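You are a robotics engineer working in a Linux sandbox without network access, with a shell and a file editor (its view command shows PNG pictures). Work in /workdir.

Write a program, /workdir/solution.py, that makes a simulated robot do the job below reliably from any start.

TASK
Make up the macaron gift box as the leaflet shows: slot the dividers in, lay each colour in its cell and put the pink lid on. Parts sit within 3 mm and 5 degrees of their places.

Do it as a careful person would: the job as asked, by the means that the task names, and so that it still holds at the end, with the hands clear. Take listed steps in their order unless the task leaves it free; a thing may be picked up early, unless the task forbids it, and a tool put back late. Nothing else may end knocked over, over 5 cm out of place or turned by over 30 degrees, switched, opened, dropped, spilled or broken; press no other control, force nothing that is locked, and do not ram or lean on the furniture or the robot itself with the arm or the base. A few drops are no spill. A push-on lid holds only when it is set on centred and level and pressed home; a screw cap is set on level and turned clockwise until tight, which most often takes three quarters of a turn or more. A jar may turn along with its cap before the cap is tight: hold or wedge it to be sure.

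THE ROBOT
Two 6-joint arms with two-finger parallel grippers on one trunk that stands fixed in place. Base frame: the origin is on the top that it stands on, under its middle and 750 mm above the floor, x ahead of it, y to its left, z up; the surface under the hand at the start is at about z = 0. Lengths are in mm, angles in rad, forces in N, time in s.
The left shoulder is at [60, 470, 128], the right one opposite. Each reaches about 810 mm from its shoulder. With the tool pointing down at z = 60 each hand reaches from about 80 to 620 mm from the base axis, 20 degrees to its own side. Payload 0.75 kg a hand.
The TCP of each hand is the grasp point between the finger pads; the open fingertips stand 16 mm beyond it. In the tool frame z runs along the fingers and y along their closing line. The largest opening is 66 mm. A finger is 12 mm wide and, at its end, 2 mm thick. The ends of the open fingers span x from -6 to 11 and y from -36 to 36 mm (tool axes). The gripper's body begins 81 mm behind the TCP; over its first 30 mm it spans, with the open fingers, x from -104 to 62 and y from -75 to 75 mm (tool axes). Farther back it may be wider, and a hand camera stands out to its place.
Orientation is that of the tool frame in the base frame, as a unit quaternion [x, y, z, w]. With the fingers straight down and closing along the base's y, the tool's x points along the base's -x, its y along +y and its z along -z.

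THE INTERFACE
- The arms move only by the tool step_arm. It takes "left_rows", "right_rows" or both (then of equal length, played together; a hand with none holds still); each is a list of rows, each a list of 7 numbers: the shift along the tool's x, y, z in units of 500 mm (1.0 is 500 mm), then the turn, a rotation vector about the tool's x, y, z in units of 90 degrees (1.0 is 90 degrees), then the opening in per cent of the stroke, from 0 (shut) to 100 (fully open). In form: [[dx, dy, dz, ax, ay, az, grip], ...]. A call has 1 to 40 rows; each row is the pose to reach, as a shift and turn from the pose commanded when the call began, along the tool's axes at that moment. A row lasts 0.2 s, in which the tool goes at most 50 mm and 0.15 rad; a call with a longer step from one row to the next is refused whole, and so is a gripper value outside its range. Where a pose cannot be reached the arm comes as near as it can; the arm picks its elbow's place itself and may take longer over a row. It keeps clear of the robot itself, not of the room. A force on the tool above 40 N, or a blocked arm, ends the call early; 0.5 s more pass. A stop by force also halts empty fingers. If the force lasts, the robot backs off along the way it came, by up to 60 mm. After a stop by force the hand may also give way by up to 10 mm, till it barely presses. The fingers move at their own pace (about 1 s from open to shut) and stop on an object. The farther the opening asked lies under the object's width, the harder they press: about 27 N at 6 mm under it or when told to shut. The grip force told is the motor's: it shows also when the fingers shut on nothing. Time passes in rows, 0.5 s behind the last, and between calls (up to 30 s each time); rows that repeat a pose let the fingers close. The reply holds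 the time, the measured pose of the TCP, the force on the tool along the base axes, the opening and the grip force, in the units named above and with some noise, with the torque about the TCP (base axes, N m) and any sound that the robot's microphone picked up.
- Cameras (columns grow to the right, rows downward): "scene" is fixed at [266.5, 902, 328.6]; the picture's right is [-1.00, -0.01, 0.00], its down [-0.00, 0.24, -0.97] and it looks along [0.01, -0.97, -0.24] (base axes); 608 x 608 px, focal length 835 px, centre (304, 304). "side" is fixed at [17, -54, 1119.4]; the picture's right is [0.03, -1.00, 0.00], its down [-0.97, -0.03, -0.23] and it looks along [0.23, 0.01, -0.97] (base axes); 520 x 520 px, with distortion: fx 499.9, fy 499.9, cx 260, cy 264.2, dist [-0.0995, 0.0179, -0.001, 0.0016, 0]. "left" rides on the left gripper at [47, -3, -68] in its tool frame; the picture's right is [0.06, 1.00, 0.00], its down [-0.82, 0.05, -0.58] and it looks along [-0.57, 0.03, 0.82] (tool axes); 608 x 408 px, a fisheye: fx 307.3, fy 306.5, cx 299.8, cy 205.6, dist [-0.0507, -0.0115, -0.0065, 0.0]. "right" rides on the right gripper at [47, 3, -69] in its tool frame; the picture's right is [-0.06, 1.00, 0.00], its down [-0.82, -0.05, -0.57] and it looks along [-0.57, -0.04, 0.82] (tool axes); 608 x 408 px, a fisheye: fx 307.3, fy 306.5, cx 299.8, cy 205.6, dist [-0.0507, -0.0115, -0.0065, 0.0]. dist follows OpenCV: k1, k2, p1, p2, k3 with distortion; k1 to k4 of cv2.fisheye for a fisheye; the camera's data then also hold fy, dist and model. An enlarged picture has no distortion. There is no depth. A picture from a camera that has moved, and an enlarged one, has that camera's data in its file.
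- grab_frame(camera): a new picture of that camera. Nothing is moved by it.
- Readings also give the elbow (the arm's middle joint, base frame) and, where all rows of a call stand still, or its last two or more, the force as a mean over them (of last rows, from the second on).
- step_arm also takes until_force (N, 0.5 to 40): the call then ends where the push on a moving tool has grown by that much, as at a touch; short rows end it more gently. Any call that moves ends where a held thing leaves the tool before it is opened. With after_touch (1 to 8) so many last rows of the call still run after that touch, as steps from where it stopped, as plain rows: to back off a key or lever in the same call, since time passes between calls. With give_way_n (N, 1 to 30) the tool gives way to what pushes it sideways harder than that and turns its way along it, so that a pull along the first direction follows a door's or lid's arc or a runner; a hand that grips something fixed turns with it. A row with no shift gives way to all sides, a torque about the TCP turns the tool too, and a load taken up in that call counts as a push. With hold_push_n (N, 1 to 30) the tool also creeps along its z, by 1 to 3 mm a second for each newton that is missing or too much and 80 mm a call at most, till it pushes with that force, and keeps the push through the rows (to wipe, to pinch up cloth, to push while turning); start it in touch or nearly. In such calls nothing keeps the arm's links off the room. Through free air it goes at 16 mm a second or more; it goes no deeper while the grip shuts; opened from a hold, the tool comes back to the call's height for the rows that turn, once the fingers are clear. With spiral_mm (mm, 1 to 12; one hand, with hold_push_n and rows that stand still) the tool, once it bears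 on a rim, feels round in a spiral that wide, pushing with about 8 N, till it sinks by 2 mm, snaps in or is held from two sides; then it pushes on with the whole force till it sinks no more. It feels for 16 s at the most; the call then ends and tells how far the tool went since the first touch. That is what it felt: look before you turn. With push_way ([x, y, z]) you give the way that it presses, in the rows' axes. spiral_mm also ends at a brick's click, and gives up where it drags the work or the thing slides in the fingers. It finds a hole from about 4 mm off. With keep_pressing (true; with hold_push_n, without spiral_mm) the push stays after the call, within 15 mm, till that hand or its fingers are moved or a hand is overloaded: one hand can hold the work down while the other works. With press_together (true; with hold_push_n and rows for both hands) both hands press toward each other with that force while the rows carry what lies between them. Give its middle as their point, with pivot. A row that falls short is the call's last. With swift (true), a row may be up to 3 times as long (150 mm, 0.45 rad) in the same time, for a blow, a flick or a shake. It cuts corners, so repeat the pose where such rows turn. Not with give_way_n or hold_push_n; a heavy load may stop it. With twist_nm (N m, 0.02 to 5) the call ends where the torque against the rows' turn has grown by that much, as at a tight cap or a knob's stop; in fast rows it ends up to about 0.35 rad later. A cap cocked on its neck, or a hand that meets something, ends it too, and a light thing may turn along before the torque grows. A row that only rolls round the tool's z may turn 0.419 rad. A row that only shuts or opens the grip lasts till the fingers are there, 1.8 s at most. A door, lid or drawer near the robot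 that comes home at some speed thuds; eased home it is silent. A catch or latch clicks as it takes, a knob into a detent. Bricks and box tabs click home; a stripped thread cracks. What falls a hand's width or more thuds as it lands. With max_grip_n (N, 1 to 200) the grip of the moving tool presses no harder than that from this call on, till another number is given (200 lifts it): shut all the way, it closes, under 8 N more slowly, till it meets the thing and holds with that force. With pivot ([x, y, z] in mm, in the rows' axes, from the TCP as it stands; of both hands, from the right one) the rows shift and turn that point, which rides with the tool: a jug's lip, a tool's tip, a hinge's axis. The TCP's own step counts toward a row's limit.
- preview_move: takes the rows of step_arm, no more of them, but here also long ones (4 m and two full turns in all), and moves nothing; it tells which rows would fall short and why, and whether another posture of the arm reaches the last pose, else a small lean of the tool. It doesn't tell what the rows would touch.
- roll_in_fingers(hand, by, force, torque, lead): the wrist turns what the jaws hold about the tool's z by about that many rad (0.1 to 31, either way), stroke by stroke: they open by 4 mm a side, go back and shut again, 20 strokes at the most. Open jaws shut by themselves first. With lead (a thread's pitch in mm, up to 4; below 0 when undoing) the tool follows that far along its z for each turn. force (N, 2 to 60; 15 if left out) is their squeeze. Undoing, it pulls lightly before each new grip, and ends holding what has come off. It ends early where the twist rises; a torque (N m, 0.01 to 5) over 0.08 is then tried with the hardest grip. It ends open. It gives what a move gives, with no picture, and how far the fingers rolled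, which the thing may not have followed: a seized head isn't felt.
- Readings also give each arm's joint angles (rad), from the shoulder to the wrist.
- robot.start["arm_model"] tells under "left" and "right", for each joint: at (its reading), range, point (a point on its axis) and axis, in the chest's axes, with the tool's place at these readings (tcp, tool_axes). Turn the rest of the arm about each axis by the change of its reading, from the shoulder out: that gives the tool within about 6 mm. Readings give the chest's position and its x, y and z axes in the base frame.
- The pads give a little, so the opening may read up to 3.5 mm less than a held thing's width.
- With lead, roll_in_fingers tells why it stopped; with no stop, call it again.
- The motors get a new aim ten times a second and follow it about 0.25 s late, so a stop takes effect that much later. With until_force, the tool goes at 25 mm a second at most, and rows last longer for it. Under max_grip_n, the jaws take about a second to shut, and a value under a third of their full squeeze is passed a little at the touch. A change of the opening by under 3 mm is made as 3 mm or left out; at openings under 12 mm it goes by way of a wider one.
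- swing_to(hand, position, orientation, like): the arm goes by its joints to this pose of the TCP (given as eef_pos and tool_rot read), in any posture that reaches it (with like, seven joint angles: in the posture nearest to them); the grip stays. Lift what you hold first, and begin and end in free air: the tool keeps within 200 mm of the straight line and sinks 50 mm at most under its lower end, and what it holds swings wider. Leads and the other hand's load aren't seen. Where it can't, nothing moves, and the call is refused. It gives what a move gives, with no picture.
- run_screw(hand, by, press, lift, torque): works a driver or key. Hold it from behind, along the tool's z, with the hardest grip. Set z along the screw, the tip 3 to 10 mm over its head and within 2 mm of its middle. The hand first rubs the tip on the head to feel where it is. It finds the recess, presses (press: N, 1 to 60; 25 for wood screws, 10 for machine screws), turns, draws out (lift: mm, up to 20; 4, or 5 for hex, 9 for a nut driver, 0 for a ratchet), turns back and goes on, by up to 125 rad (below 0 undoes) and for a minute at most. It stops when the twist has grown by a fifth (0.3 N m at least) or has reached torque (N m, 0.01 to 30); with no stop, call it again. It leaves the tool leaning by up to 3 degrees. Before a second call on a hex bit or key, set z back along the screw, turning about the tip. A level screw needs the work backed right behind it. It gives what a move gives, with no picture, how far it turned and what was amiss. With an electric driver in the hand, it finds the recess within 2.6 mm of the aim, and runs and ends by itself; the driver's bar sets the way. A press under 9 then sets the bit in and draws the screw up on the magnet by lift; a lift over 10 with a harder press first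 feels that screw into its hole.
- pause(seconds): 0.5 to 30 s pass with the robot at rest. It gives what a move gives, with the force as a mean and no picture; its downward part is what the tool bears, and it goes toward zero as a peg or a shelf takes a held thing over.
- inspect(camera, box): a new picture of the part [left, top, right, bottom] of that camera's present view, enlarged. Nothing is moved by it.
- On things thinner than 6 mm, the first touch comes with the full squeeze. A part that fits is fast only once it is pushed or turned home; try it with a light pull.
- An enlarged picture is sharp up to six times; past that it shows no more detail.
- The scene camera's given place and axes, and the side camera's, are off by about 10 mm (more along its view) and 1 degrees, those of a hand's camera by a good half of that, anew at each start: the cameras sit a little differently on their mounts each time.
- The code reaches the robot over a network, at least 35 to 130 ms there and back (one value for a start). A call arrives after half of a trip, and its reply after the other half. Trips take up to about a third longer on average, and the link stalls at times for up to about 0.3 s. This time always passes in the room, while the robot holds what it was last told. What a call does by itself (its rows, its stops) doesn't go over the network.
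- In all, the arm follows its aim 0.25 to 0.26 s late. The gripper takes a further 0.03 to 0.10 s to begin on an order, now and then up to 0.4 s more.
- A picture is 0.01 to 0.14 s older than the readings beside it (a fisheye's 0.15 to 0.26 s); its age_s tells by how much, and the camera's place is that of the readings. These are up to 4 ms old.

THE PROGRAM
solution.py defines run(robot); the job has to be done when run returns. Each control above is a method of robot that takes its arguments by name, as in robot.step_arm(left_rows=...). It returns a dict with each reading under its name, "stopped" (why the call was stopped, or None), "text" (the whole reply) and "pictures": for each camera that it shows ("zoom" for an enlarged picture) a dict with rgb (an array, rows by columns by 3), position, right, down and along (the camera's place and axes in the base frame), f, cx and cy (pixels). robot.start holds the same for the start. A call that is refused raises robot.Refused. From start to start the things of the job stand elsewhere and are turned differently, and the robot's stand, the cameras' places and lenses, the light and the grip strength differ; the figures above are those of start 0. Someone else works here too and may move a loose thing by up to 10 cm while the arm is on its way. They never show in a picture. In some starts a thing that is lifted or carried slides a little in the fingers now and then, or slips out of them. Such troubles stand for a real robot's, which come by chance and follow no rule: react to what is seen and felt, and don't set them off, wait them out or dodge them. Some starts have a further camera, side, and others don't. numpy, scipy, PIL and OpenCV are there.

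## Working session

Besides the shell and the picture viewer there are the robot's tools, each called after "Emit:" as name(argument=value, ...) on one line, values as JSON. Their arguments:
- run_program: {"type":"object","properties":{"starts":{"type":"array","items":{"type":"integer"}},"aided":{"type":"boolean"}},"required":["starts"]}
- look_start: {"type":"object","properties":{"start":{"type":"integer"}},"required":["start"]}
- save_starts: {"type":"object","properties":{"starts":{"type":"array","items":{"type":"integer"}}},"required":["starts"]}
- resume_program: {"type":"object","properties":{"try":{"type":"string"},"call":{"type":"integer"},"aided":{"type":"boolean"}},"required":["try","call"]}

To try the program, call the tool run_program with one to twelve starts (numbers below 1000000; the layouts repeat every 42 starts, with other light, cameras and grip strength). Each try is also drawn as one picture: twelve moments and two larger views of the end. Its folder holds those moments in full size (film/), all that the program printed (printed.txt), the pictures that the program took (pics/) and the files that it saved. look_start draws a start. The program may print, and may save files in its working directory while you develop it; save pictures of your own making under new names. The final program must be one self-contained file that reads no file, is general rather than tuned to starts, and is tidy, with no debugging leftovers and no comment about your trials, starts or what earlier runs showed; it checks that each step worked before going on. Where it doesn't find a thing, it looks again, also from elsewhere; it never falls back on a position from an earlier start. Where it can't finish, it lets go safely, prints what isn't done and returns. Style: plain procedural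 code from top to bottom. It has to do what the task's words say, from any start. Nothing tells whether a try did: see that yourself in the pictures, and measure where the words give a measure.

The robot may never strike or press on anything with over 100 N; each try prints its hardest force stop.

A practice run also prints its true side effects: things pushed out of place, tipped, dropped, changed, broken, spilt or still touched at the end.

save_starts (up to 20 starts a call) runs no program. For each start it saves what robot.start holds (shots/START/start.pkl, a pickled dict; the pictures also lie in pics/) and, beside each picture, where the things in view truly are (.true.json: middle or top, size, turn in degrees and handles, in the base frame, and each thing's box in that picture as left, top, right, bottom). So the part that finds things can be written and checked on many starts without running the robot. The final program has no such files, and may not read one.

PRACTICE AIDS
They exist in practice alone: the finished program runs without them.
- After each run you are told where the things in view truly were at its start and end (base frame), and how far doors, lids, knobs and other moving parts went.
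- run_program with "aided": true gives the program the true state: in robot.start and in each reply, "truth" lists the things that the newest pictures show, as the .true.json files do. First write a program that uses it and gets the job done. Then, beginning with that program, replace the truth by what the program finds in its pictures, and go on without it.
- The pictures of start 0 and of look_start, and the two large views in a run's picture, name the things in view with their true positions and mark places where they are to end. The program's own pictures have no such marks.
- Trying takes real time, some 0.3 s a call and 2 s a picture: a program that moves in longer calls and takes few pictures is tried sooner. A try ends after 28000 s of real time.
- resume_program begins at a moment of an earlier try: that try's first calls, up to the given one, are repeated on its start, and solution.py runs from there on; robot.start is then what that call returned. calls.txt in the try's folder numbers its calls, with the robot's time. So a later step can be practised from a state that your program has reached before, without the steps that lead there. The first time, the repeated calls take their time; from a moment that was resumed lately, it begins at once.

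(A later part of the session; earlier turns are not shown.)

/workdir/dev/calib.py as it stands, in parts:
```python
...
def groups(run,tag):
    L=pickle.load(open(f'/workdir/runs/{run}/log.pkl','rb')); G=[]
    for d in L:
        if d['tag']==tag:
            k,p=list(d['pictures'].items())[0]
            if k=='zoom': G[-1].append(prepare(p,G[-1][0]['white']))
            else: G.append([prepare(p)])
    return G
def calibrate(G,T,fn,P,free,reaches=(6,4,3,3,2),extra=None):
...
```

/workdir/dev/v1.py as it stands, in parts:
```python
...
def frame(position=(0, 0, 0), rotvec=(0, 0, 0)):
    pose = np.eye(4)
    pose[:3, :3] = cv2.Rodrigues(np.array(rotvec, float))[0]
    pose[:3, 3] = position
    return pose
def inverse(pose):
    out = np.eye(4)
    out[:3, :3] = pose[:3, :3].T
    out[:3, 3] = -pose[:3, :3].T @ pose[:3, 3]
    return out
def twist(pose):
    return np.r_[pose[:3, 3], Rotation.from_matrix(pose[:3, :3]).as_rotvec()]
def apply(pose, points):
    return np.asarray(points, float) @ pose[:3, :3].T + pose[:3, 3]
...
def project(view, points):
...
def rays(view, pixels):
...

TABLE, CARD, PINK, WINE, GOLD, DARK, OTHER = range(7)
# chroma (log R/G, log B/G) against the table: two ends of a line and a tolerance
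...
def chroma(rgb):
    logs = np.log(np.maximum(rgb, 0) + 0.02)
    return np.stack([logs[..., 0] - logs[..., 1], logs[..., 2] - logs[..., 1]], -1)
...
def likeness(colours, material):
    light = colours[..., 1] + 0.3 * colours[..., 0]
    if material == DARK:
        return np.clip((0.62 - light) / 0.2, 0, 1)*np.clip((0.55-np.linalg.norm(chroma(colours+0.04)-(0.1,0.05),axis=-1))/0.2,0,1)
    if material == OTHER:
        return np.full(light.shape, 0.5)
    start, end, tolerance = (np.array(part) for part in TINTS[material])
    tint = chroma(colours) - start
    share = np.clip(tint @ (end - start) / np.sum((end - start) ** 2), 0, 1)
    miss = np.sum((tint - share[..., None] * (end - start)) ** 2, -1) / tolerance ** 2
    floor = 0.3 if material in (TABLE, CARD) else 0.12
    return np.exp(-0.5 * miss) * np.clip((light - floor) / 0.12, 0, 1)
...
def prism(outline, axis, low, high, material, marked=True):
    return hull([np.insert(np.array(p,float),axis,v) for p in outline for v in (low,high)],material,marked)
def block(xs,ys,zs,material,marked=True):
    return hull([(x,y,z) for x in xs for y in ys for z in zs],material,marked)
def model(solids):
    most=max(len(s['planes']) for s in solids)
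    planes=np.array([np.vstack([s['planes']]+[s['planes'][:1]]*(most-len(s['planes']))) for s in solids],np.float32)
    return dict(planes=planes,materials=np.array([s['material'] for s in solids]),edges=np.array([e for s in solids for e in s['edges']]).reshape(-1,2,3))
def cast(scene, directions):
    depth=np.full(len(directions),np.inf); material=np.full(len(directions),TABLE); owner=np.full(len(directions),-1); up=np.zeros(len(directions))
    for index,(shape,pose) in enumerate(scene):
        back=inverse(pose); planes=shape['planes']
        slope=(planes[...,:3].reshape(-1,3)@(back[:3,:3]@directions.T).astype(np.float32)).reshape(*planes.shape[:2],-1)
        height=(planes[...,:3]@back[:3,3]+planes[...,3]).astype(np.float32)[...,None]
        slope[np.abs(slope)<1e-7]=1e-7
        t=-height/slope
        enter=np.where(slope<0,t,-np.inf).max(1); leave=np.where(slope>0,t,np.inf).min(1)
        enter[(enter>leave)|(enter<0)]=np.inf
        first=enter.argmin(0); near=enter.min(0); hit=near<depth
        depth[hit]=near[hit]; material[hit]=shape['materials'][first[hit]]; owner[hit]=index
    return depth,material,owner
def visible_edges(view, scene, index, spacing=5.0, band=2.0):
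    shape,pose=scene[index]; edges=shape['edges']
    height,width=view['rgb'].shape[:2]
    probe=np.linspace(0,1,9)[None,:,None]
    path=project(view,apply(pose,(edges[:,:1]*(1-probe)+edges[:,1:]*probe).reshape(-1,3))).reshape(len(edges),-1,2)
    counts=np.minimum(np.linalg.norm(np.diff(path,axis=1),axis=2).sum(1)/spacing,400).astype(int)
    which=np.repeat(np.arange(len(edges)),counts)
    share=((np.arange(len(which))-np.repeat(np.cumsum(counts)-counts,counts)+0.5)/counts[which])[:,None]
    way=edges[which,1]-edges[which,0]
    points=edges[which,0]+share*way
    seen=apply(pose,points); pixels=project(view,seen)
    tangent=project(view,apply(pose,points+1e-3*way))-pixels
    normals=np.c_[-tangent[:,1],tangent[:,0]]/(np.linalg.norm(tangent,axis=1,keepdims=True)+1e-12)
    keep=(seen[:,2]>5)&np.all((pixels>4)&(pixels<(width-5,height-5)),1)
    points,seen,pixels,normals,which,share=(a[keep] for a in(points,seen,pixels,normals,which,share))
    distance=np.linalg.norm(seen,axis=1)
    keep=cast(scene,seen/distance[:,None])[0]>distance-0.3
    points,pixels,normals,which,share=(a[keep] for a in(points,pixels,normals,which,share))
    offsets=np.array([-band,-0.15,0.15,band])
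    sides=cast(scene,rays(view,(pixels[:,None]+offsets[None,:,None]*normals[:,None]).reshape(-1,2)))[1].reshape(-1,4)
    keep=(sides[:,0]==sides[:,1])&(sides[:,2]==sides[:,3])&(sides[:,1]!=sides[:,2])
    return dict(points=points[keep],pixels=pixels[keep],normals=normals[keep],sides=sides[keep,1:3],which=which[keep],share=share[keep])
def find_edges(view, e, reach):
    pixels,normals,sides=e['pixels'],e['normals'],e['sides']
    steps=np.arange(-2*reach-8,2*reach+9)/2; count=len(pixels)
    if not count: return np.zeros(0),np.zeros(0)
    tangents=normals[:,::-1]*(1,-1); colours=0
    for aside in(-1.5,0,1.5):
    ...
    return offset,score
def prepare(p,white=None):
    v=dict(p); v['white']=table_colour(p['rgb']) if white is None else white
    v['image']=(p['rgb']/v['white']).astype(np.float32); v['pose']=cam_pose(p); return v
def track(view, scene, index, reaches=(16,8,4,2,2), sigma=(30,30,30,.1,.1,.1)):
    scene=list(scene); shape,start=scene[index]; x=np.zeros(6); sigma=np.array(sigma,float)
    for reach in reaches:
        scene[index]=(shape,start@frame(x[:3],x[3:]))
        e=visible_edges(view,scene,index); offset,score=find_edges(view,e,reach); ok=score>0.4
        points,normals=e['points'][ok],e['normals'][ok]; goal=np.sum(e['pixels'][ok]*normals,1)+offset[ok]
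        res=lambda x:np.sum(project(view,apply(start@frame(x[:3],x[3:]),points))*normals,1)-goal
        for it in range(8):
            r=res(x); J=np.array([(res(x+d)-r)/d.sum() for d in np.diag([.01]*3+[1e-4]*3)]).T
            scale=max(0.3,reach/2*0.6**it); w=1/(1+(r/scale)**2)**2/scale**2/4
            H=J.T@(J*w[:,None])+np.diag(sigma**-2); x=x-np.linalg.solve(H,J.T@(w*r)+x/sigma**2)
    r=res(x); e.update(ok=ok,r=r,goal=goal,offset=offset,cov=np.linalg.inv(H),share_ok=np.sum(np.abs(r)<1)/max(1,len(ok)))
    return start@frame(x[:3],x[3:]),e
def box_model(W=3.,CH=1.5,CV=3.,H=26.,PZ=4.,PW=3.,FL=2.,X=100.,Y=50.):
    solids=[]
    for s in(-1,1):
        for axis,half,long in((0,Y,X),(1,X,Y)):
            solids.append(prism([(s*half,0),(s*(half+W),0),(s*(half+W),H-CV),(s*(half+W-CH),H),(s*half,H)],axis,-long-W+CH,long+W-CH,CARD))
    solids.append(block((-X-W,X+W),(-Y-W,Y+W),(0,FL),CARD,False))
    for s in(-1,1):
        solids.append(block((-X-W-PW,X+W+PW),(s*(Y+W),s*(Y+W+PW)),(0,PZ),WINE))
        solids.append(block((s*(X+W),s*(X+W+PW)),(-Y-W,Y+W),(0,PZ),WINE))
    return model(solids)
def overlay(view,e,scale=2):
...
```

```bash
cd /workdir; cat > tmp/g3.py <<'E'
import sys; sys.path.insert(0,'dev'); sys.path.insert(0,'tmp'); from calib import *; from g2 import bm
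L=pickle.load(open('runs/005_start0/log.pkl','rb'))
Z=[d['pictures']['zoom'] for d in L if d['tag']=='zoom']
G=[prepare(list(d['pictures'].values())[0]) for d in L if d['tag']=='grab']
B=frame([252,-35,0],[0,0,np.radians(-50)]); M=bm(WX=102,WY=52,CH=1.5,CV=2.5,H=26,PZ=5.5,PX=105.7,PY=55.7)
E=frame([0,0,0],np.radians([-2.2,-1.7,.8]))
def pose(g):
    C=g['pose'].copy(); C[:3,:3]=E[:3,:3]@C[:3,:3]; C[:3,3]+=[7,1,-7]
    return track(g,[(M,inverse(C)@B)],0,(16,8,4,2,2),(3,3,3,.005,.005,.005))[0]
def hit(z,T,uv,ax,val):
    C=inverse(T); d=C[:3,:3]@rays(z,np.array([uv],float))[0]; return C[:3,3]+d*(val-C[ax,3])/d[ax]
T=pose(G[1]); z=Z[1]; o=np.array([608,0])
print('wall top outer',hit(z,T,np.array([840,349])-o,2,26),'inner',hit(z,T,np.array([840,335])-o,2,26))
print('floor',hit(z,T,np.array([780,134])-o,0,99))
for uv in[(786,326),(799,326),(890,325),(903,325)]: print('rib far',hit(z,T,np.array(uv)-o,0,99))
for uv in[(795,104),(830,103),(864,102),(902,102)]: print('rib foot',hit(z,T,np.array(uv)-o,2,2))
for uv in[(783,296),(797,296),(889,293),(903,293),(825,254),(861,254)]: print('rib near',hit(z,T,np.array(uv)-o,0,95))
T=pose(G[2]); z=Z[2]; o=np.array([1216,0])
print('wall top inner',hit(z,T,np.array([1480,151])-o,2,26),'outer',hit(z,T,np.array([1480,181])-o,2,26),'cham',hit(z,T,np.array([1480,208])-o,2,23.5))
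for uv in[(1394,72),(1413,71),(1400,149),(1419,148),(1543,64),(1562,63),(1546,141),(1564,140)]: print('rib top',hit(z,T,np.array(uv)-o,2,25))
for uv in[(1426,40),(1477,37),(1519,34),(1568,32)]: print('rib foot',hit(z,T,np.array(uv)-o,2,2))
E
python3 tmp/g3.py; cat > tmp/g4.py <<'E'
import sys; sys.path.insert(0,'dev'); from calib import *
ims=[]
for tag,idx in[('rack',[1,2,5,6]),('lid',[1,5]),('mac',[1,2])]:
    G=groups('006_start0',tag); ims+=[G[i][1]['rgb'][...,::-1] for i in idx]
L=pickle.load(open('runs/006_start0/log.pkl','rb')); F=[d['pictures']['zoom']['rgb'][...,::-1] for d in L if d['tag']=='finger' and 'zoom' in d['pictures']]
ims.append(F[2])
cv2.imwrite('tmp/a.png',np.vstack([np.hstack(ims[a:a+3]) for a in (0,3,6)]))
E
python3 tmp/g4.py
```

```text
wall top outer [100.77   2.13  26.  ] inner [99.09  2.21 26.  ]
floor [99.   -3.51  3.22]
rib far [99.   -2.05 25.06]
rib far [99.   -1.03 25.09]
rib far [99.    6.12 25.18]
rib far [99.    7.14 25.2 ]
rib foot [96.57 -2.07  2.  ]
rib foot [96.56  1.02  2.  ]
rib foot [96.54  4.02  2.  ]
rib foot [96.66  7.36  2.  ]
rib near [95.   -1.99 25.48]
rib near [95.   -0.91 25.51]
rib near [95.    6.17 25.41]
rib near [95.    7.25 25.44]
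rib near [95.    1.15 21.25]
rib near [95.    3.99 21.33]
wall top inner [97.58  2.29 26.  ] outer [99.06  2.17 26.  ] cham [100.81   1.92  23.5 ]
rib top [93.7 -2.2 25. ]
rib top [93.71 -1.15 25.  ]
rib top [97.38 -2.29 25.  ]
rib top [97.39 -1.21 25.  ]
rib top [93.74  6.02 25.  ]
rib top [93.75  7.07 25.  ]
rib top [97.41  6.   25.  ]
rib top [97.41  7.02 25.  ]
rib foot [93.88 -2.1   2.  ]
rib foot [93.89  1.37  2.  ]
rib foot [93.86  4.23  2.  ]
rib foot [93.92  7.56  2.  ]
```

View /workdir/tmp/a.png

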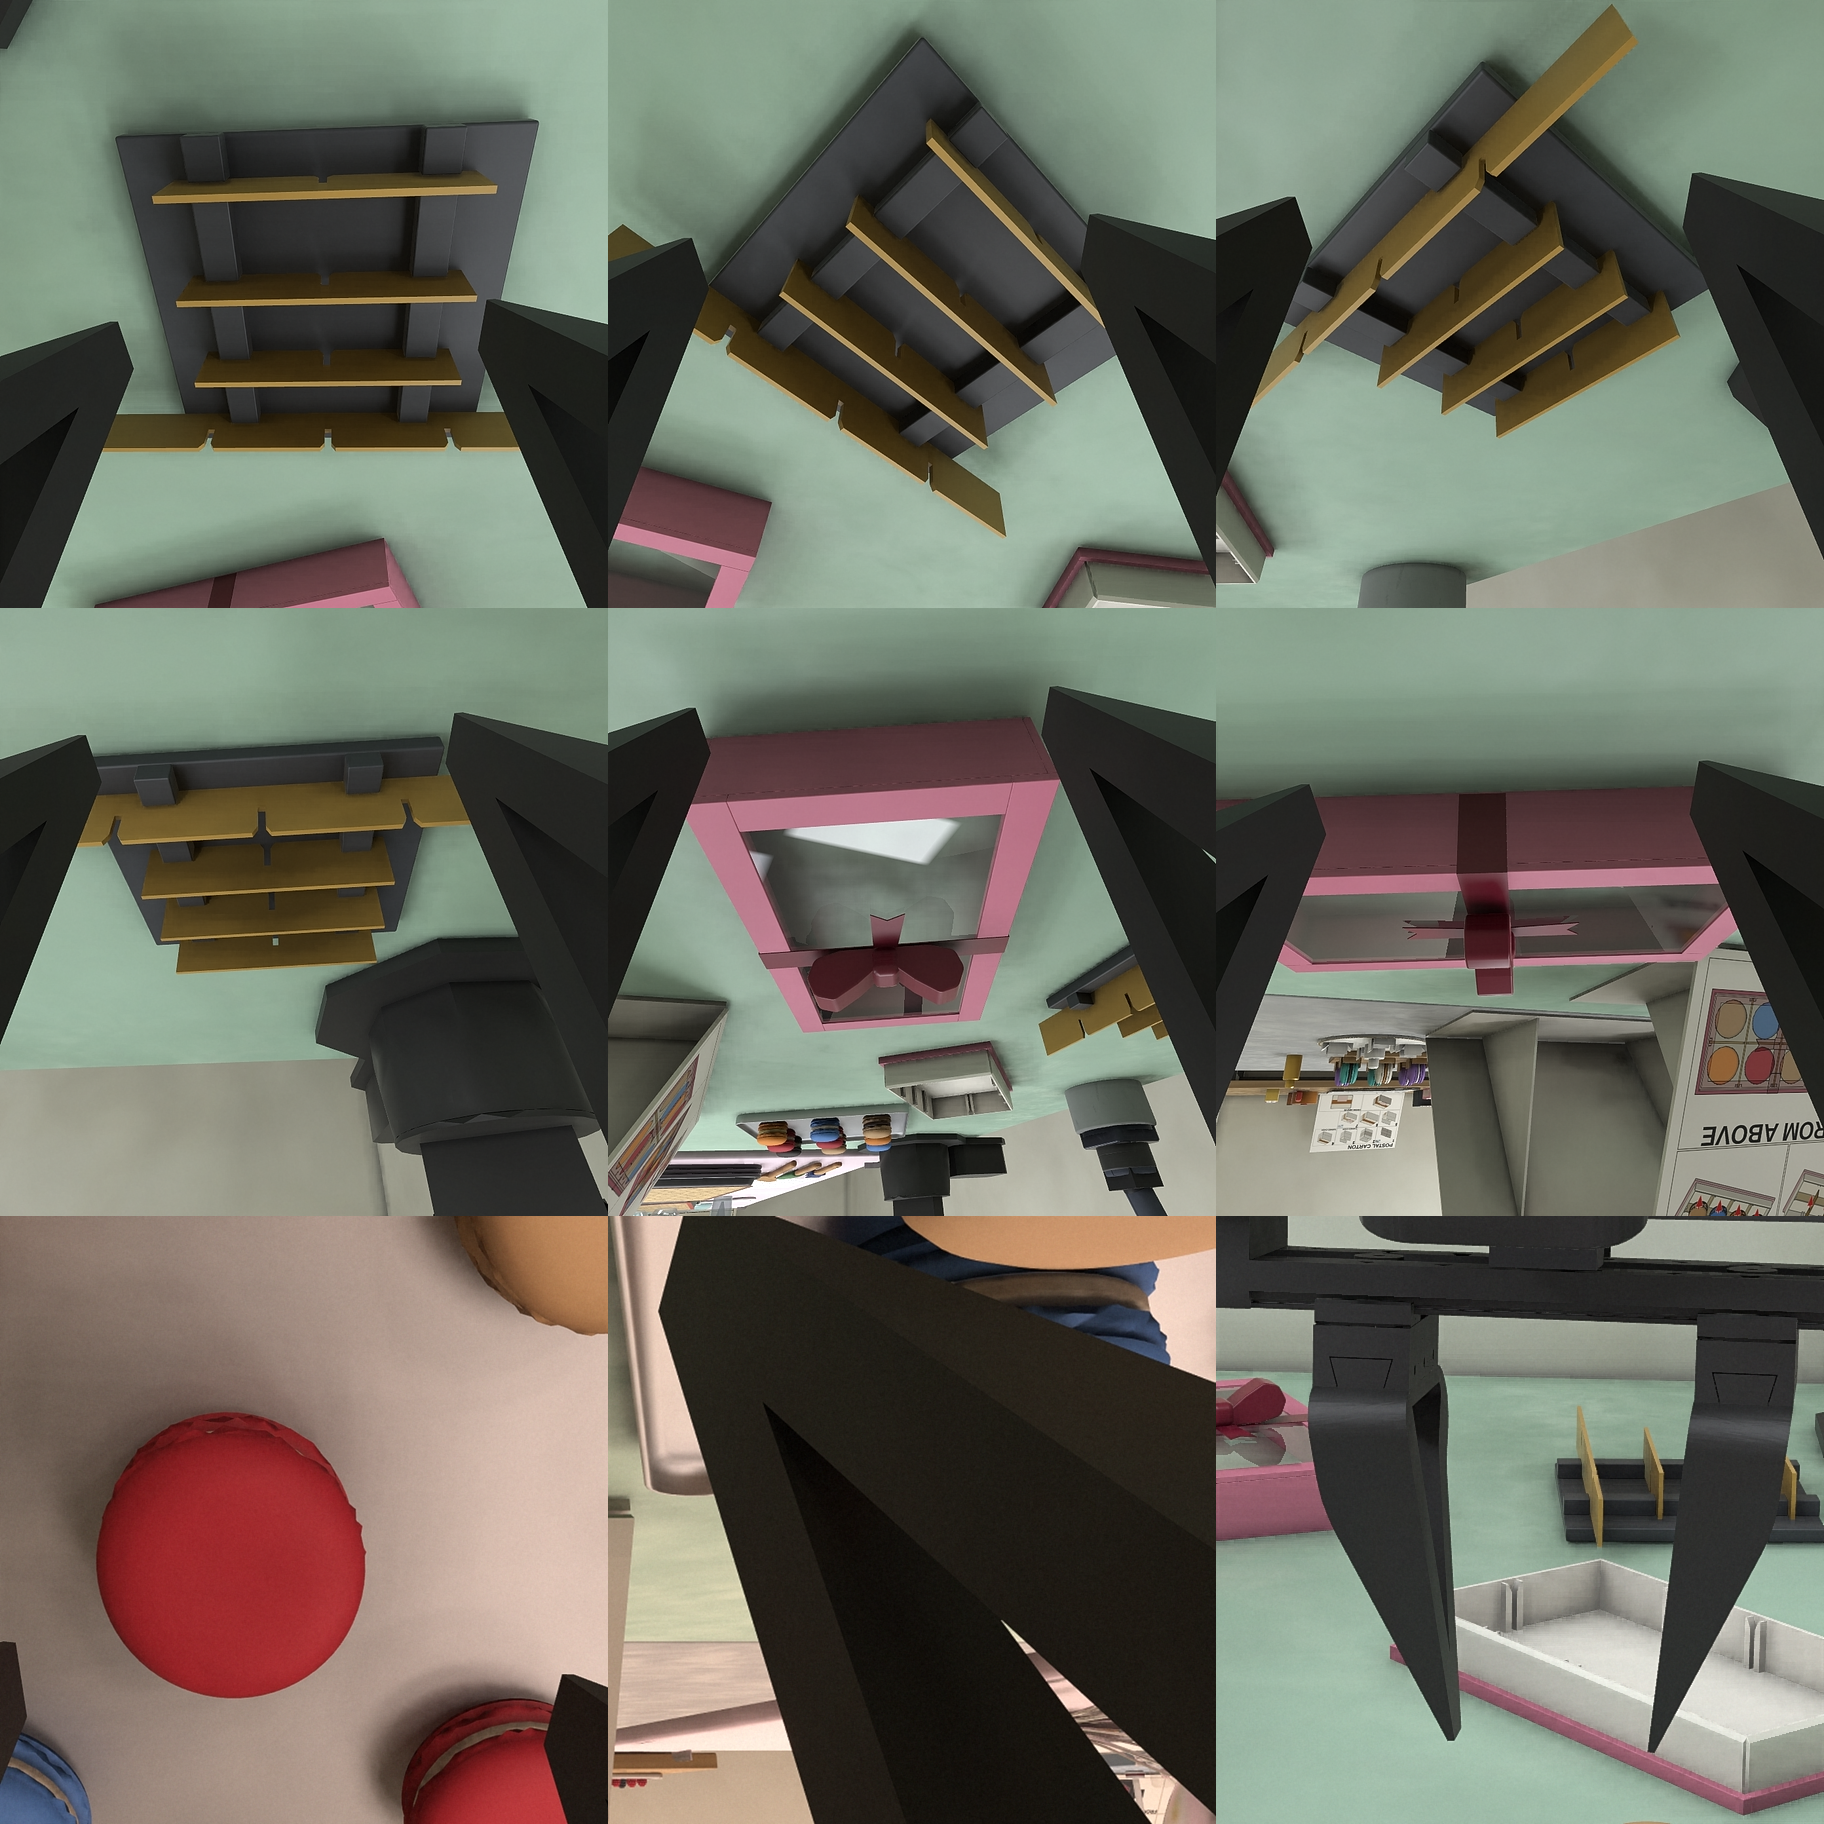

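```bash
cd /workdir; cat > tmp/g5.py <<'E'
import sys; sys.path.insert(0,'dev'); from calib import *
def lm(X=105.7,Y=55.7,H=29.,FX=92.,FY=42.,R=8.,T=2.):
    s_=[]
    for s in(-1,1):
        for t in(-1,1):
            s_.append(block((t*R,t*X),(s*(Y-3),s*Y),(0,H),PINK)); s_.append(block((t*R,t*X),(s*FY,s*(Y-3)),(H-T,H),PINK))
        s_.append(block((s*(X-3),s*X),(-Y+3,Y-3),(0,H),PINK)); s_.append(block((s*FX,s*(X-3)),(-FY,FY),(H-T,H),PINK))
        s_.append(block((-R,R),(s*(Y-3),s*Y),(0,H),WINE))
    s_.append(block((-R,R),(-Y,Y),(H-T,H),WINE))
    s_.append(block((-FX,FX),(-FY,FY),(H-T-.2,H-T),OTHER,False))
    s_.append(block((-8,8),(-36,36),(H,53),OTHER,False))
    return model(s_)
def rm(L=98.5,S=48.5,Z0=8.,Z1=31.,X=65.,Y=62.,PZ=8.,D=32.,RA=28.,RB=40.,RZ=16.,SW=1.5,SM=4.,SD=3.,SZ=11.5):
    s_=[block((-X,X),(-Y,Y),(0,PZ),DARK)]
    for s in(-1,1): s_.append(block((s*RA,s*RB),(-Y,Y),(PZ,RZ),DARK))
    for k in(-1.5,-.5,.5):
        for s in(-1,1): s_.append(prism([(s*SM,Z0),(s*S,Z0),(s*S,Z1),(s*SW,Z1),(s*SW,Z0+SD)],1,k*D-1,k*D+1,GOLD))
        s_.append(block((-SW,SW),(k*D-1,k*D+1),(Z0+SZ,Z1),GOLD))
    for s in(-1,1):
        s_.append(prism([(s*SW,Z0),(s*(50-SW),Z0),(s*(50-SW),Z1-SD),(s*(50-SM),Z1),(s*SM,Z1),(s*SW,Z1-SD)],1,1.5*D-1,1.5*D+1,GOLD))
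        s_.append(prism([(s*(50+SW),Z0),(s*L,Z0),(s*L,Z1),(s*(50+SM),Z1),(s*(50+SW),Z1-SD)],1,1.5*D-1,1.5*D+1,GOLD))
    for c in(-50,0,50): s_.append(block((c-SW,c+SW),(1.5*D-1,1.5*D+1),(Z0,Z1-SZ),GOLD))
    return model(s_)
def guess(g):
    E=frame([0,0,0],np.radians([-2.2,-1.7,.8])); C=g['pose'].copy(); C[:3,:3]=E[:3,:3]@C[:3,:3]; C[:3,3]+=[6,0,-6]; return C
if __name__=='__main__':
    ims=[];out={}
    for tag,fn,B,P,free in[('lid',lm,frame([478,-359,0],[0,0,np.radians(115)]),dict(X=105.7,Y=55.7,H=29.,FX=92.,FY=42.,R=8.,T=2.),['Y','H','FX','FY','R','T']),
       ('rack',rm,frame([240,-328.5,0],[0,0,np.radians(-86)]),dict(L=98.5,S=48.5,Z0=8.,Z1=31.,X=65.,Y=62.,PZ=8.,D=32.,RA=28.,RB=40.,RZ=16.,SW=1.5,SM=4.,SD=3.,SZ=11.5),['L','S','Z0','Z1','X','Y','PZ','RA','RB','RZ','SW','SM','SD','SZ'])]:
        G=groups('006_start0',tag); T=[]
        for g in G:
            t,e=track(g[0],[(fn(),inverse(guess(g[0]))@B)],0,(20,16,8,4,2,2)); T.append(t); print(round(e['share_ok'],2),end=' ')
        P,T=calibrate(G,T,fn,P,free)
        for g,t in zip(G,T): print((B@inverse(t))[:3,3]-g[0]['pose'][:3,3],np.degrees(twist(B@inverse(t)@inverse(g[0]['pose']))[3:]))
        out[tag]=(P,T)
        for i in(1,2,3): ims.append(overlay(G[i][1],track(G[i][1],[(fn(**P),T[i])],0,(2,))[1],1))
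    pickle.dump(out,open('tmp/cal2.pkl','wb'))
    cv2.imwrite('tmp/a.png',np.vstack([np.hstack(ims[a:a+3]) for a in (0,3)]))
E
python3 tmp/g5.py
```

```text
0.76 0.61 0.44 0.66 0.5 0.45 0.65 0.71 {'Y': 55.6, 'H': 30.11, 'FX': 91.53, 'FY': 41.57, 'R': 7.93, 'T': 1.34} med 0.362 >1: 0.208
{'Y': 55.68, 'H': 30.5, 'FX': 91.57, 'FY': 41.7, 'R': 8.05, 'T': 1.51} med 0.313 >1: 0.179
{'Y': 55.66, 'H': 30.43, 'FX': 91.56, 'FY': 41.65, 'R': 8.05, 'T': 1.32} med 0.313 >1: 0.189
{'Y': 55.66, 'H': 30.43, 'FX': 91.54, 'FY': 41.67, 'R': 8.06, 'T': 1.37} med 0.307 >1: 0.18
{'Y': 55.65, 'H': 30.34, 'FX': 91.52, 'FY': 41.61, 'R': 8.07, 'T': 1.15} med 0.286 >1: 0.173
sd [0.01 0.05 0.02 0.02 0.01 0.03]
[-2.93  6.67 -7.99] [-2.96  1.06  0.4 ]
[-4.61  9.2  -7.36] [-2.82  1.69  0.86]
[-11.26 -20.93  -0.44] [-1.13 -4.33  0.49]
[ 6.73  6.51 -8.5 ] [-3.44  0.83  0.57]
[12.92 -5.61 -9.61] [-1.43  1.3   3.55]
[ 16.81  -2.68 -10.07] [-1.89  0.72  2.16]
[  9.58   1.99 -11.06] [-3.35  0.32  0.95]
[  6.89  -2.14 -12.58] [-3.37  0.33  0.48]
0.85 0.73 0.55 0.62 0.43 0.31 0.63 {'L': 99.06, 'S': 48.41, 'Z0': 6.79, 'Z1': 29.76, 'X': 65.0, 'Y': 61.75, 'PZ': 6.19, 'RA': 27.56, 'RB': 40.91, 'RZ': 14.61, 'SW': 1.38, 'SM': 3.2, 'SD': 2.83, 'SZ': 11.64} med 0.266 >1: 0.179
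{'L': 101.48, 'S': 48.36, 'Z0': 6.71, 'Z1': 29.71, 'X': 64.88, 'Y': 61.73, 'PZ': 6.25, 'RA': 27.26, 'RB': 41.18, 'RZ': 14.64, 'SW': 1.37, 'SM': 2.24, 'SD': 4.39, 'SZ': 11.73} med 0.231 >1: 0.16
{'L': 101.89, 'S': 48.39, 'Z0': 6.67, 'Z1': 29.67, 'X': 64.8, 'Y': 61.73, 'PZ': 6.3, 'RA': 27.07, 'RB': 41.26, 'RZ': 14.6, 'SW': 1.37, 'SM': 2.54, 'SD': 3.22, 'SZ': 11.74} med 0.205 >1: 0.148
{'L': 102.0, 'S': 48.37, 'Z0': 6.66, 'Z1': 29.67, 'X': 64.79, 'Y': 61.73, 'PZ': 6.3, 'RA': 26.98, 'RB': 41.33, 'RZ': 14.56, 'SW': 1.35, 'SM': 2.33, 'SD': 4.46, 'SZ': 11.74} med 0.199 >1: 0.146
{'L': 102.2, 'S': 48.39, 'Z0': 6.63, 'Z1': 29.65, 'X': 64.77, 'Y': 61.75, 'PZ': 6.3, 'RA': 26.8, 'RB': 41.31, 'RZ': 14.55, 'SW': 1.37, 'SM': 2.58, 'SD': 3.18, 'SZ': 11.74} med 0.179 >1: 0.137
sd [0.11 0.02 0.04 0.04 0.03 0.02 0.06 0.05 0.05 0.07 0.03 0.14 0.56 0.07]
[ 10.32  -3.59 -12.68] [-2.94 -0.82  1.24]
[ 10.82   0.57 -10.94] [-3.06 -0.6   1.18]
[ 6.28  7.26 -9.2 ] [-3.11 -0.33  1.21]
[ 2.32  8.06 -8.55] [-2.98 -0.22  1.36]
[-1.74 11.75 -8.39] [-2.69  1.07  1.81]
[27.66  5.39 -9.3 ] [-2.68  0.9   1.65]
[-4.14 -2.18 -9.67] [-2.78  0.39  1.48]
```

View /workdir/tmp/a.png

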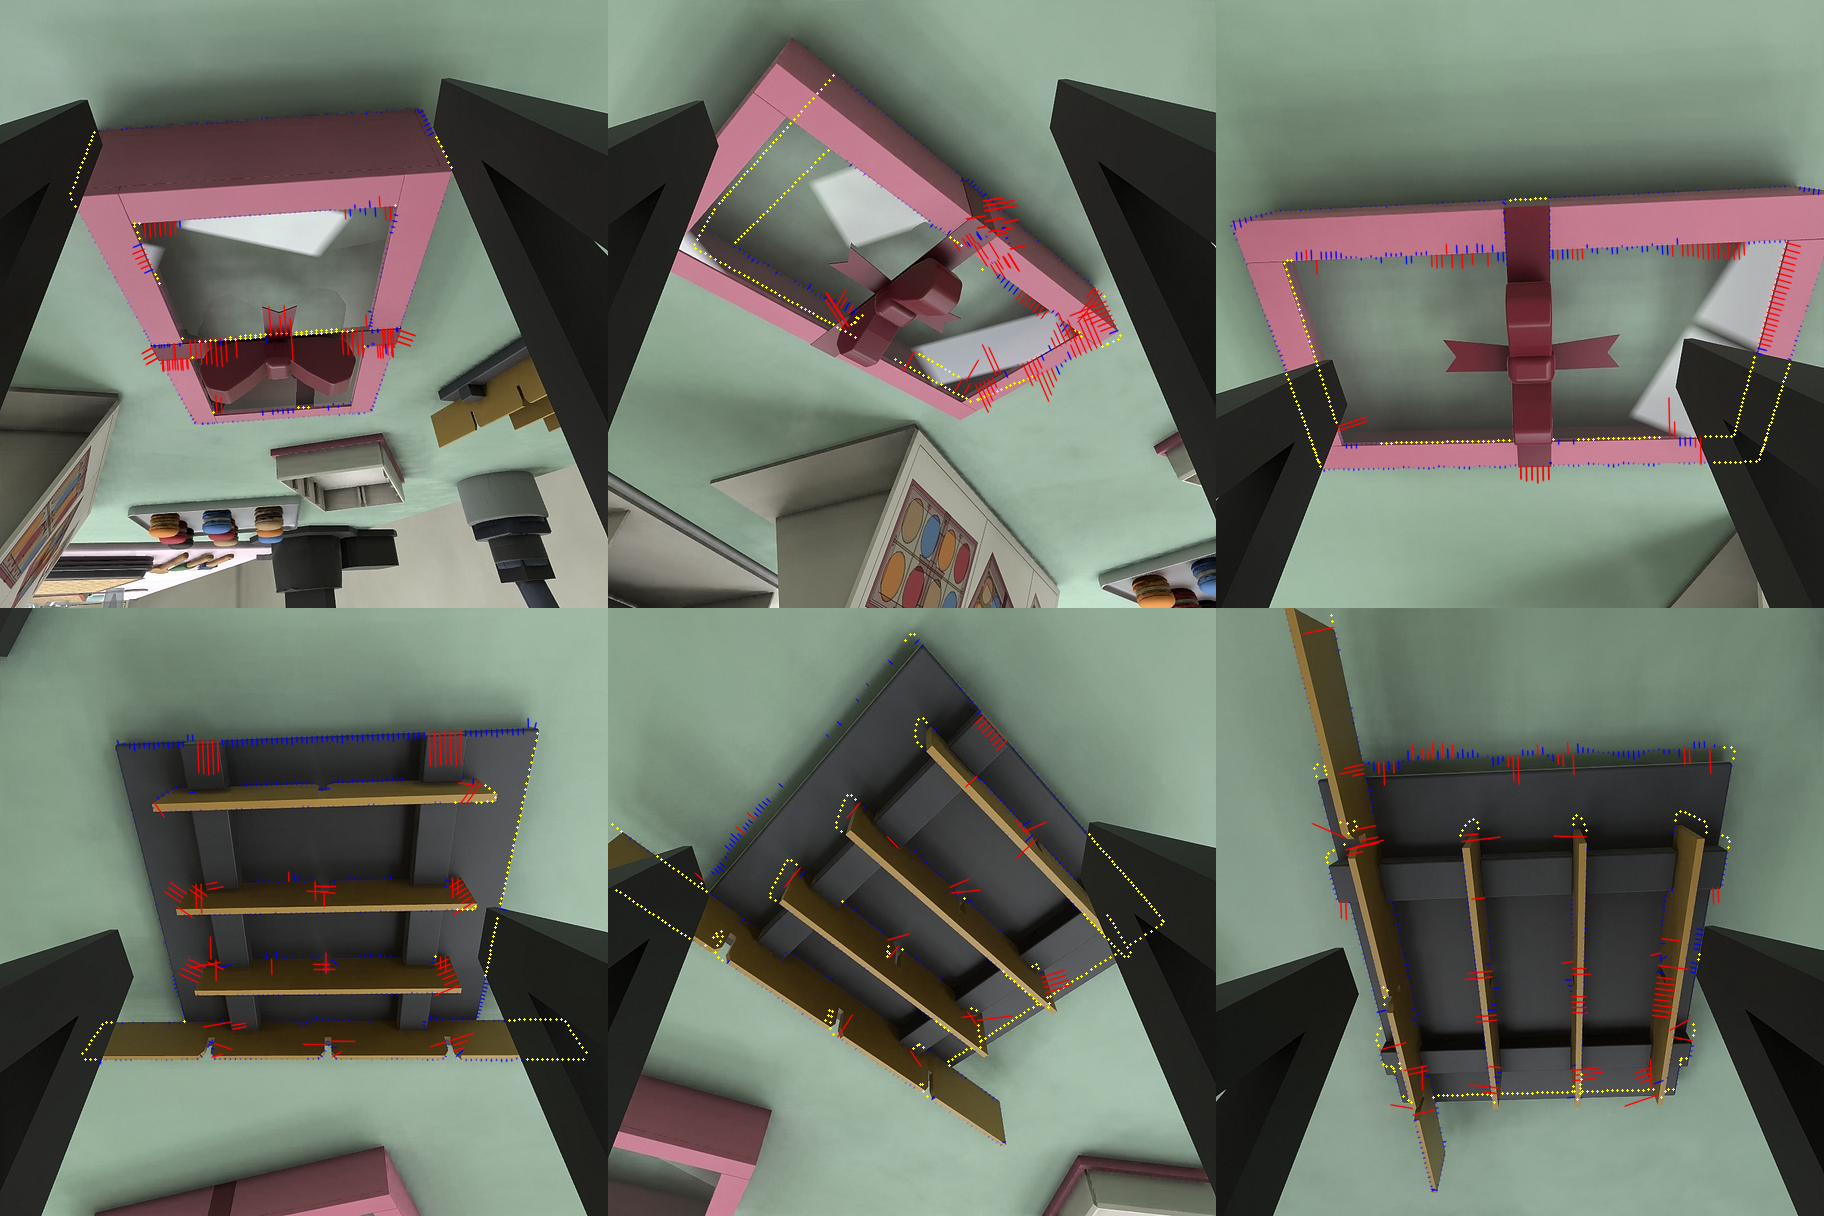

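```bash
cd /workdir; python3 - <<'E'
s=open('dev/v1.py').read()
a=s.index("def cast("); b=s.index("def prepare(")
s=s[:a]+'''def cast(scene, directions):
    count=len(directions)
    depth=np.full(count,np.inf); material=np.full(count,TABLE); owner=np.full(count,-1); lit=np.ones(count,bool)
    for index,(shape,pose) in enumerate(scene):
        back=inverse(pose); planes=shape['planes']
        slope=(planes[...,:3].reshape(-1,3)@(back[:3,:3]@directions.T).astype(np.float32)).reshape(*planes.shape[:2],-1)
        height=(planes[...,:3]@back[:3,3]+planes[...,3]).astype(np.float32)[...,None]
        slope[np.abs(slope)<1e-7]=1e-7
        t=-height/slope
        entries=np.where(slope<0,t,-np.inf); enter=entries.max(1); leave=np.where(slope>0,t,np.inf).min(1)
        enter[(enter>leave)|(enter<0)]=np.inf
        hit=np.flatnonzero(enter.min(0)<depth); first=enter[:,hit].argmin(0)
        depth[hit]=enter[first,hit]; material[hit]=shape['materials'][first]; owner[hit]=index
        lit[hit]=planes[first,entries[first,:,hit].argmax(1),2]>0.9
    return depth,material,owner,lit
def visible_edges(view, scene, index, spacing=5.0, band=2.0):
    shape,pose=scene[index]; edges=shape['edges']
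    height,width=view['rgb'].shape[:2]
    probe=np.linspace(0,1,9)[None,:,None]
    path=project(view,apply(pose,(edges[:,:1]*(1-probe)+edges[:,1:]*probe).reshape(-1,3))).reshape(len(edges),-1,2)
    counts=np.minimum(np.linalg.norm(np.diff(path,axis=1),axis=2).sum(1)/spacing,400).astype(int)
    which=np.repeat(np.arange(len(edges)),counts)
    share=((np.arange(len(which))-np.repeat(np.cumsum(counts)-counts,counts)+0.5)/counts[which])[:,None]
    way=edges[which,1]-edges[which,0]
    points=edges[which,0]+share*way
    seen=apply(pose,points); pixels=project(view,seen)
    tangent=project(view,apply(pose,points+1e-3*way))-pixels
    normals=np.c_[-tangent[:,1],tangent[:,0]]/(np.linalg.norm(tangent,axis=1,keepdims=True)+1e-12)
    keep=(seen[:,2]>5)&np.all((pixels>4)&(pixels<(width-5,height-5)),1)
    if view.get('model')=='fisheye': keep&=np.linalg.norm(pixels-(304,204),axis=1)<298
    points,seen,pixels,normals,which,share=(a[keep] for a in(points,seen,pixels,normals,which,share))
    distance=np.linalg.norm(seen,axis=1)
    keep=cast(scene,seen/distance[:,None])[0]>distance-0.3
    points,pixels,normals,which,share=(a[keep] for a in(points,pixels,normals,which,share))
    offsets=np.array([-band,-0.15,0.15,band])
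    _,sides,owner,lit=(a.reshape(-1,4) for a in cast(scene,rays(view,(pixels[:,None]+offsets[None,:,None]*normals[:,None]).reshape(-1,2))))
    plain=(sides[:,0]==sides[:,1])&(sides[:,2]==sides[:,3])
    crease=(sides[:,1]==sides[:,2])&np.isin(sides[:,1],CREASED)&(lit[:,0]==lit[:,1])&(lit[:,2]==lit[:,3])&(lit[:,1]!=lit[:,2])&(owner==index).all(1)
    keep=plain&((sides[:,1]!=sides[:,2])|crease)
    return dict(points=points[keep],pixels=pixels[keep],normals=normals[keep],sides=sides[keep,1:3],lit=lit[keep,2],which=which[keep],share=share[keep])
CREASED=(PINK,)
def find_edges(view, e, reach):
    pixels,normals,sides=e['pixels'],e['normals'],e['sides']
    steps=np.arange(-2*reach-9,2*reach+10)/2; count=len(pixels)
    if not count: return np.zeros(0),np.zeros(0)
    tangents=normals[:,::-1]*(1,-1); colours=0
    for aside in(-1.5,0,1.5):
        spots=(pixels[:,None]+steps[None,:,None]*normals[:,None]+aside*tangents[:,None]).astype(np.float32)
        colours=colours+cv2.remap(view['image'],spots[...,0],spots[...,1],cv2.INTER_CUBIC,borderValue=0)/3
    offset=np.zeros(count); score=np.zeros(count); middle=np.arange(9,len(steps)-9)
    for a,b in {tuple(pair) for pair in sides}:
        group=np.flatnonzero((sides[:,0]==a)&(sides[:,1]==b)); part=colours[group]; rows=np.arange(len(group))
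        before=sum(part[:,middle-k] for k in(3,4,5))/3; after=sum(part[:,middle+k] for k in(3,4,5))/3
        brighter=np.log((after.sum(2)+0.1)/(before.sum(2)+0.1))
        if a==b or FINGER in(a,b):
            sign=np.where(e['lit'][group],1,-1) if a==b else np.full(len(group),1 if a==FINGER else -1)
            contrast=brighter*sign[:,None]/(0.3 if a==b else 0.8)
        else:
            contrast=np.linalg.norm(chroma(after)-chroma(before),axis=2)/(0.15 if {a,b}=={TABLE,CARD} else 0.3)
        fit=np.sqrt(likeness(before,a)*likeness(after,b))*np.tanh(np.maximum(contrast,0))
        best=(fit*(1-0.3*(steps[middle]/(reach+1))**2)).argmax(1); score[group]=fit[rows,best]
        ca,cb=before[rows,best],after[rows,best]
        if a==b or FINGER in(a,b): w=np.ones_like(ca)*sign[:,None]
        else:
            flip=(ca.sum(1)<cb.sum(1))[:,None] if TABLE not in(a,b) else b==TABLE
            null,other=np.where(flip,cb,ca),np.where(flip,ca,cb)
            w=(other-null*(np.sum(null*other,1)/(np.sum(null*null,1)+1e-6))[:,None])*np.where(flip,-1,1)
        signal=np.einsum('nsc,nc->ns',part,w)
        slope=np.zeros_like(signal); slope[:,2:-2]=signal[:,3:-1]+signal[:,4:]-signal[:,1:-3]-signal[:,:-4]
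        window=middle[best][:,None]+np.arange(-5,6)
        peak=window[rows,slope[rows[:,None],window].argmax(1)]
        l,m,r=slope[rows,peak-1],slope[rows,peak],slope[rows,peak+1]
        offset[group]=steps[peak]+0.5*np.clip((r-l)/(2*np.maximum(2*m-l-r,1e-9)),-1,1)
    return offset,score
'''+s[b:]
s=s.replace("TABLE, CARD, PINK, WINE, GOLD, DARK, OTHER = range(7)","TABLE, CARD, PINK, WINE, GOLD, FINGER, OTHER = range(7)")
a=s.index("    if material == DARK:"); b=s.index("    start, end, tolerance")
s=s[:a]+'''    if material == FINGER:
        return np.clip((0.65 - light) / 0.2, 0, 1)
    if material == OTHER:
        return np.ones(light.shape)
'''+s[b:]
a=s.index("def track("); b=s.index("def box_model(")
s=s[:a]+'''def track(view, scene, index, reach=16, sigma=(30,30,30,.1,.1,.1)):
    scene=list(scene); shape,start=scene[index]; x=np.zeros(6); sigma=np.array(sigma,float)
    for round_ in range(14):
        scene[index]=(shape,start@frame(x[:3],x[3:]))
        e=visible_edges(view,scene,index); offset,score=find_edges(view,e,reach); ok=score>0.4
        points,normals=e['points'][ok],e['normals'][ok]; now=np.sum(e['pixels'][ok]*normals,1); goal=now+offset[ok]
        res=lambda x:np.sum(project(view,apply(start@frame(x[:3],x[3:]),points))*normals,1)-goal
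        for it in range(6):
            r=res(x); J=np.array([(res(x+d)-r)/d.sum() for d in np.diag([.01]*3+[1e-4]*3)]).T
            scale=max(0.25,reach/2*0.7**it); w=1/(scale**2+r**2)/4
            H=J.T@(J*w[:,None])+np.diag(sigma**-2); x=x-np.linalg.solve(H,J.T@(w*r)+x/sigma**2)
        r=res(x); moved=np.abs(r+goal-now).max(initial=0)
        if moved<0.3 and reach<=2: break
        if moved<reach/3 or round_>7: reach=max(2,reach//2)
    e.update(ok=ok,r=r,goal=goal,offset=offset,cov=np.linalg.inv(H),share_ok=np.sum(np.abs(r)<1)/max(1,len(ok)),rounds=round_)
    return start@frame(x[:3],x[3:]),e
'''+s[b:]
open('dev/v1.py','w').write(s)
s=open('tmp/g5.py').read()
s=s.replace('DARK)','OTHER,False)').replace('(20,16,8,4,2,2)','24').replace('0,(2,))','0,2)').replace("['L','S','Z0','Z1','X','Y','PZ','RA','RB','RZ','SW','SM','SD','SZ']","['L','S','Z0','SW','SM','SD','SZ']").replace('H=29.,FX=92.,FY=42.','H=30.4,FX=91.6,FY=41.6').replace('RA=28.,RB=40.','RA=27.,RB=41.')
s=s.replace("print((B@inverse(t))[:3,3]-g[0]['pose'][:3,3],np.degrees(twist(B@inverse(t)@inverse(g[0]['pose']))[3:]))","print(np.degrees(twist(B@inverse(t)@inverse(g[0]['pose']))[3:]),end='')")
open('tmp/g5.py','w').write(s)
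E
python3 tmp/g5.py
```

```text
0.89 0.74 0.73 0.75 0.71 0.63 0.72 0.89 {'Y': 55.64, 'H': 30.91, 'FX': 91.73, 'FY': 41.7, 'R': 7.98, 'T': 1.01} med 0.282 >1: 0.109
{'Y': 55.67, 'H': 30.93, 'FX': 91.67, 'FY': 41.68, 'R': 8.06, 'T': 0.96} med 0.265 >1: 0.106
{'Y': 55.66, 'H': 30.94, 'FX': 91.63, 'FY': 41.66, 'R': 8.07, 'T': 0.93} med 0.25 >1: 0.107
{'Y': 55.67, 'H': 30.94, 'FX': 91.64, 'FY': 41.66, 'R': 8.07, 'T': 0.93} med 0.25 >1: 0.106
{'Y': 55.67, 'H': 30.97, 'FX': 91.59, 'FY': 41.64, 'R': 8.07, 'T': 0.89} med 0.232 >1: 0.107
sd [0.01 0.02 0.02 0.01 0.01 0.02]
[-2.97  1.12  0.4 ][-2.77  1.69  0.86][-2.94  1.35  0.89][-3.3   0.5   0.55][-3.01  1.06  1.32][-2.16  1.15  2.05][-3.29  0.18  1.02][-3.37  0.33  0.49]0.82 0.59 0.7 0.7 0.64 0.09 0.37 {'L': 98.05, 'S': 48.4, 'Z0': 7.58, 'SW': 1.5, 'SM': 3.36, 'SD': 2.83, 'SZ': 13.72} med 0.69 >1: 0.35
{'L': 98.05, 'S': 48.22, 'Z0': 7.18, 'SW': 1.55, 'SM': 3.56, 'SD': 2.99, 'SZ': 14.87} med 0.479 >1: 0.286
{'L': 98.18, 'S': 48.21, 'Z0': 7.09, 'SW': 1.56, 'SM': 3.86, 'SD': 2.54, 'SZ': 14.87} med 0.428 >1: 0.278
{'L': 98.11, 'S': 48.11, 'Z0': 7.06, 'SW': 1.58, 'SM': 3.63, 'SD': 2.83, 'SZ': 14.85} med 0.429 >1: 0.284
{'L': 98.23, 'S': 48.02, 'Z0': 7.08, 'SW': 1.54, 'SM': 3.73, 'SD': 2.4, 'SZ': 14.86} med 0.366 >1: 0.287
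sd [0.05 0.04 0.05 0.03 0.16 0.24 0.1 ]
[-2.79 -1.63  1.27][-3.27  2.15  1.23][-3.21  2.42  1.34][-3.31  0.62  1.49][-2.81  1.74  1.79][-7.69 -2.14  6.61][-3.5  11.65  2.01]/workdir/dev/v1.py:147: RuntimeWarning: invalid value encountered in log
  brighter=np.log((after.sum(2)+0.1)/(before.sum(2)+0.1))
```

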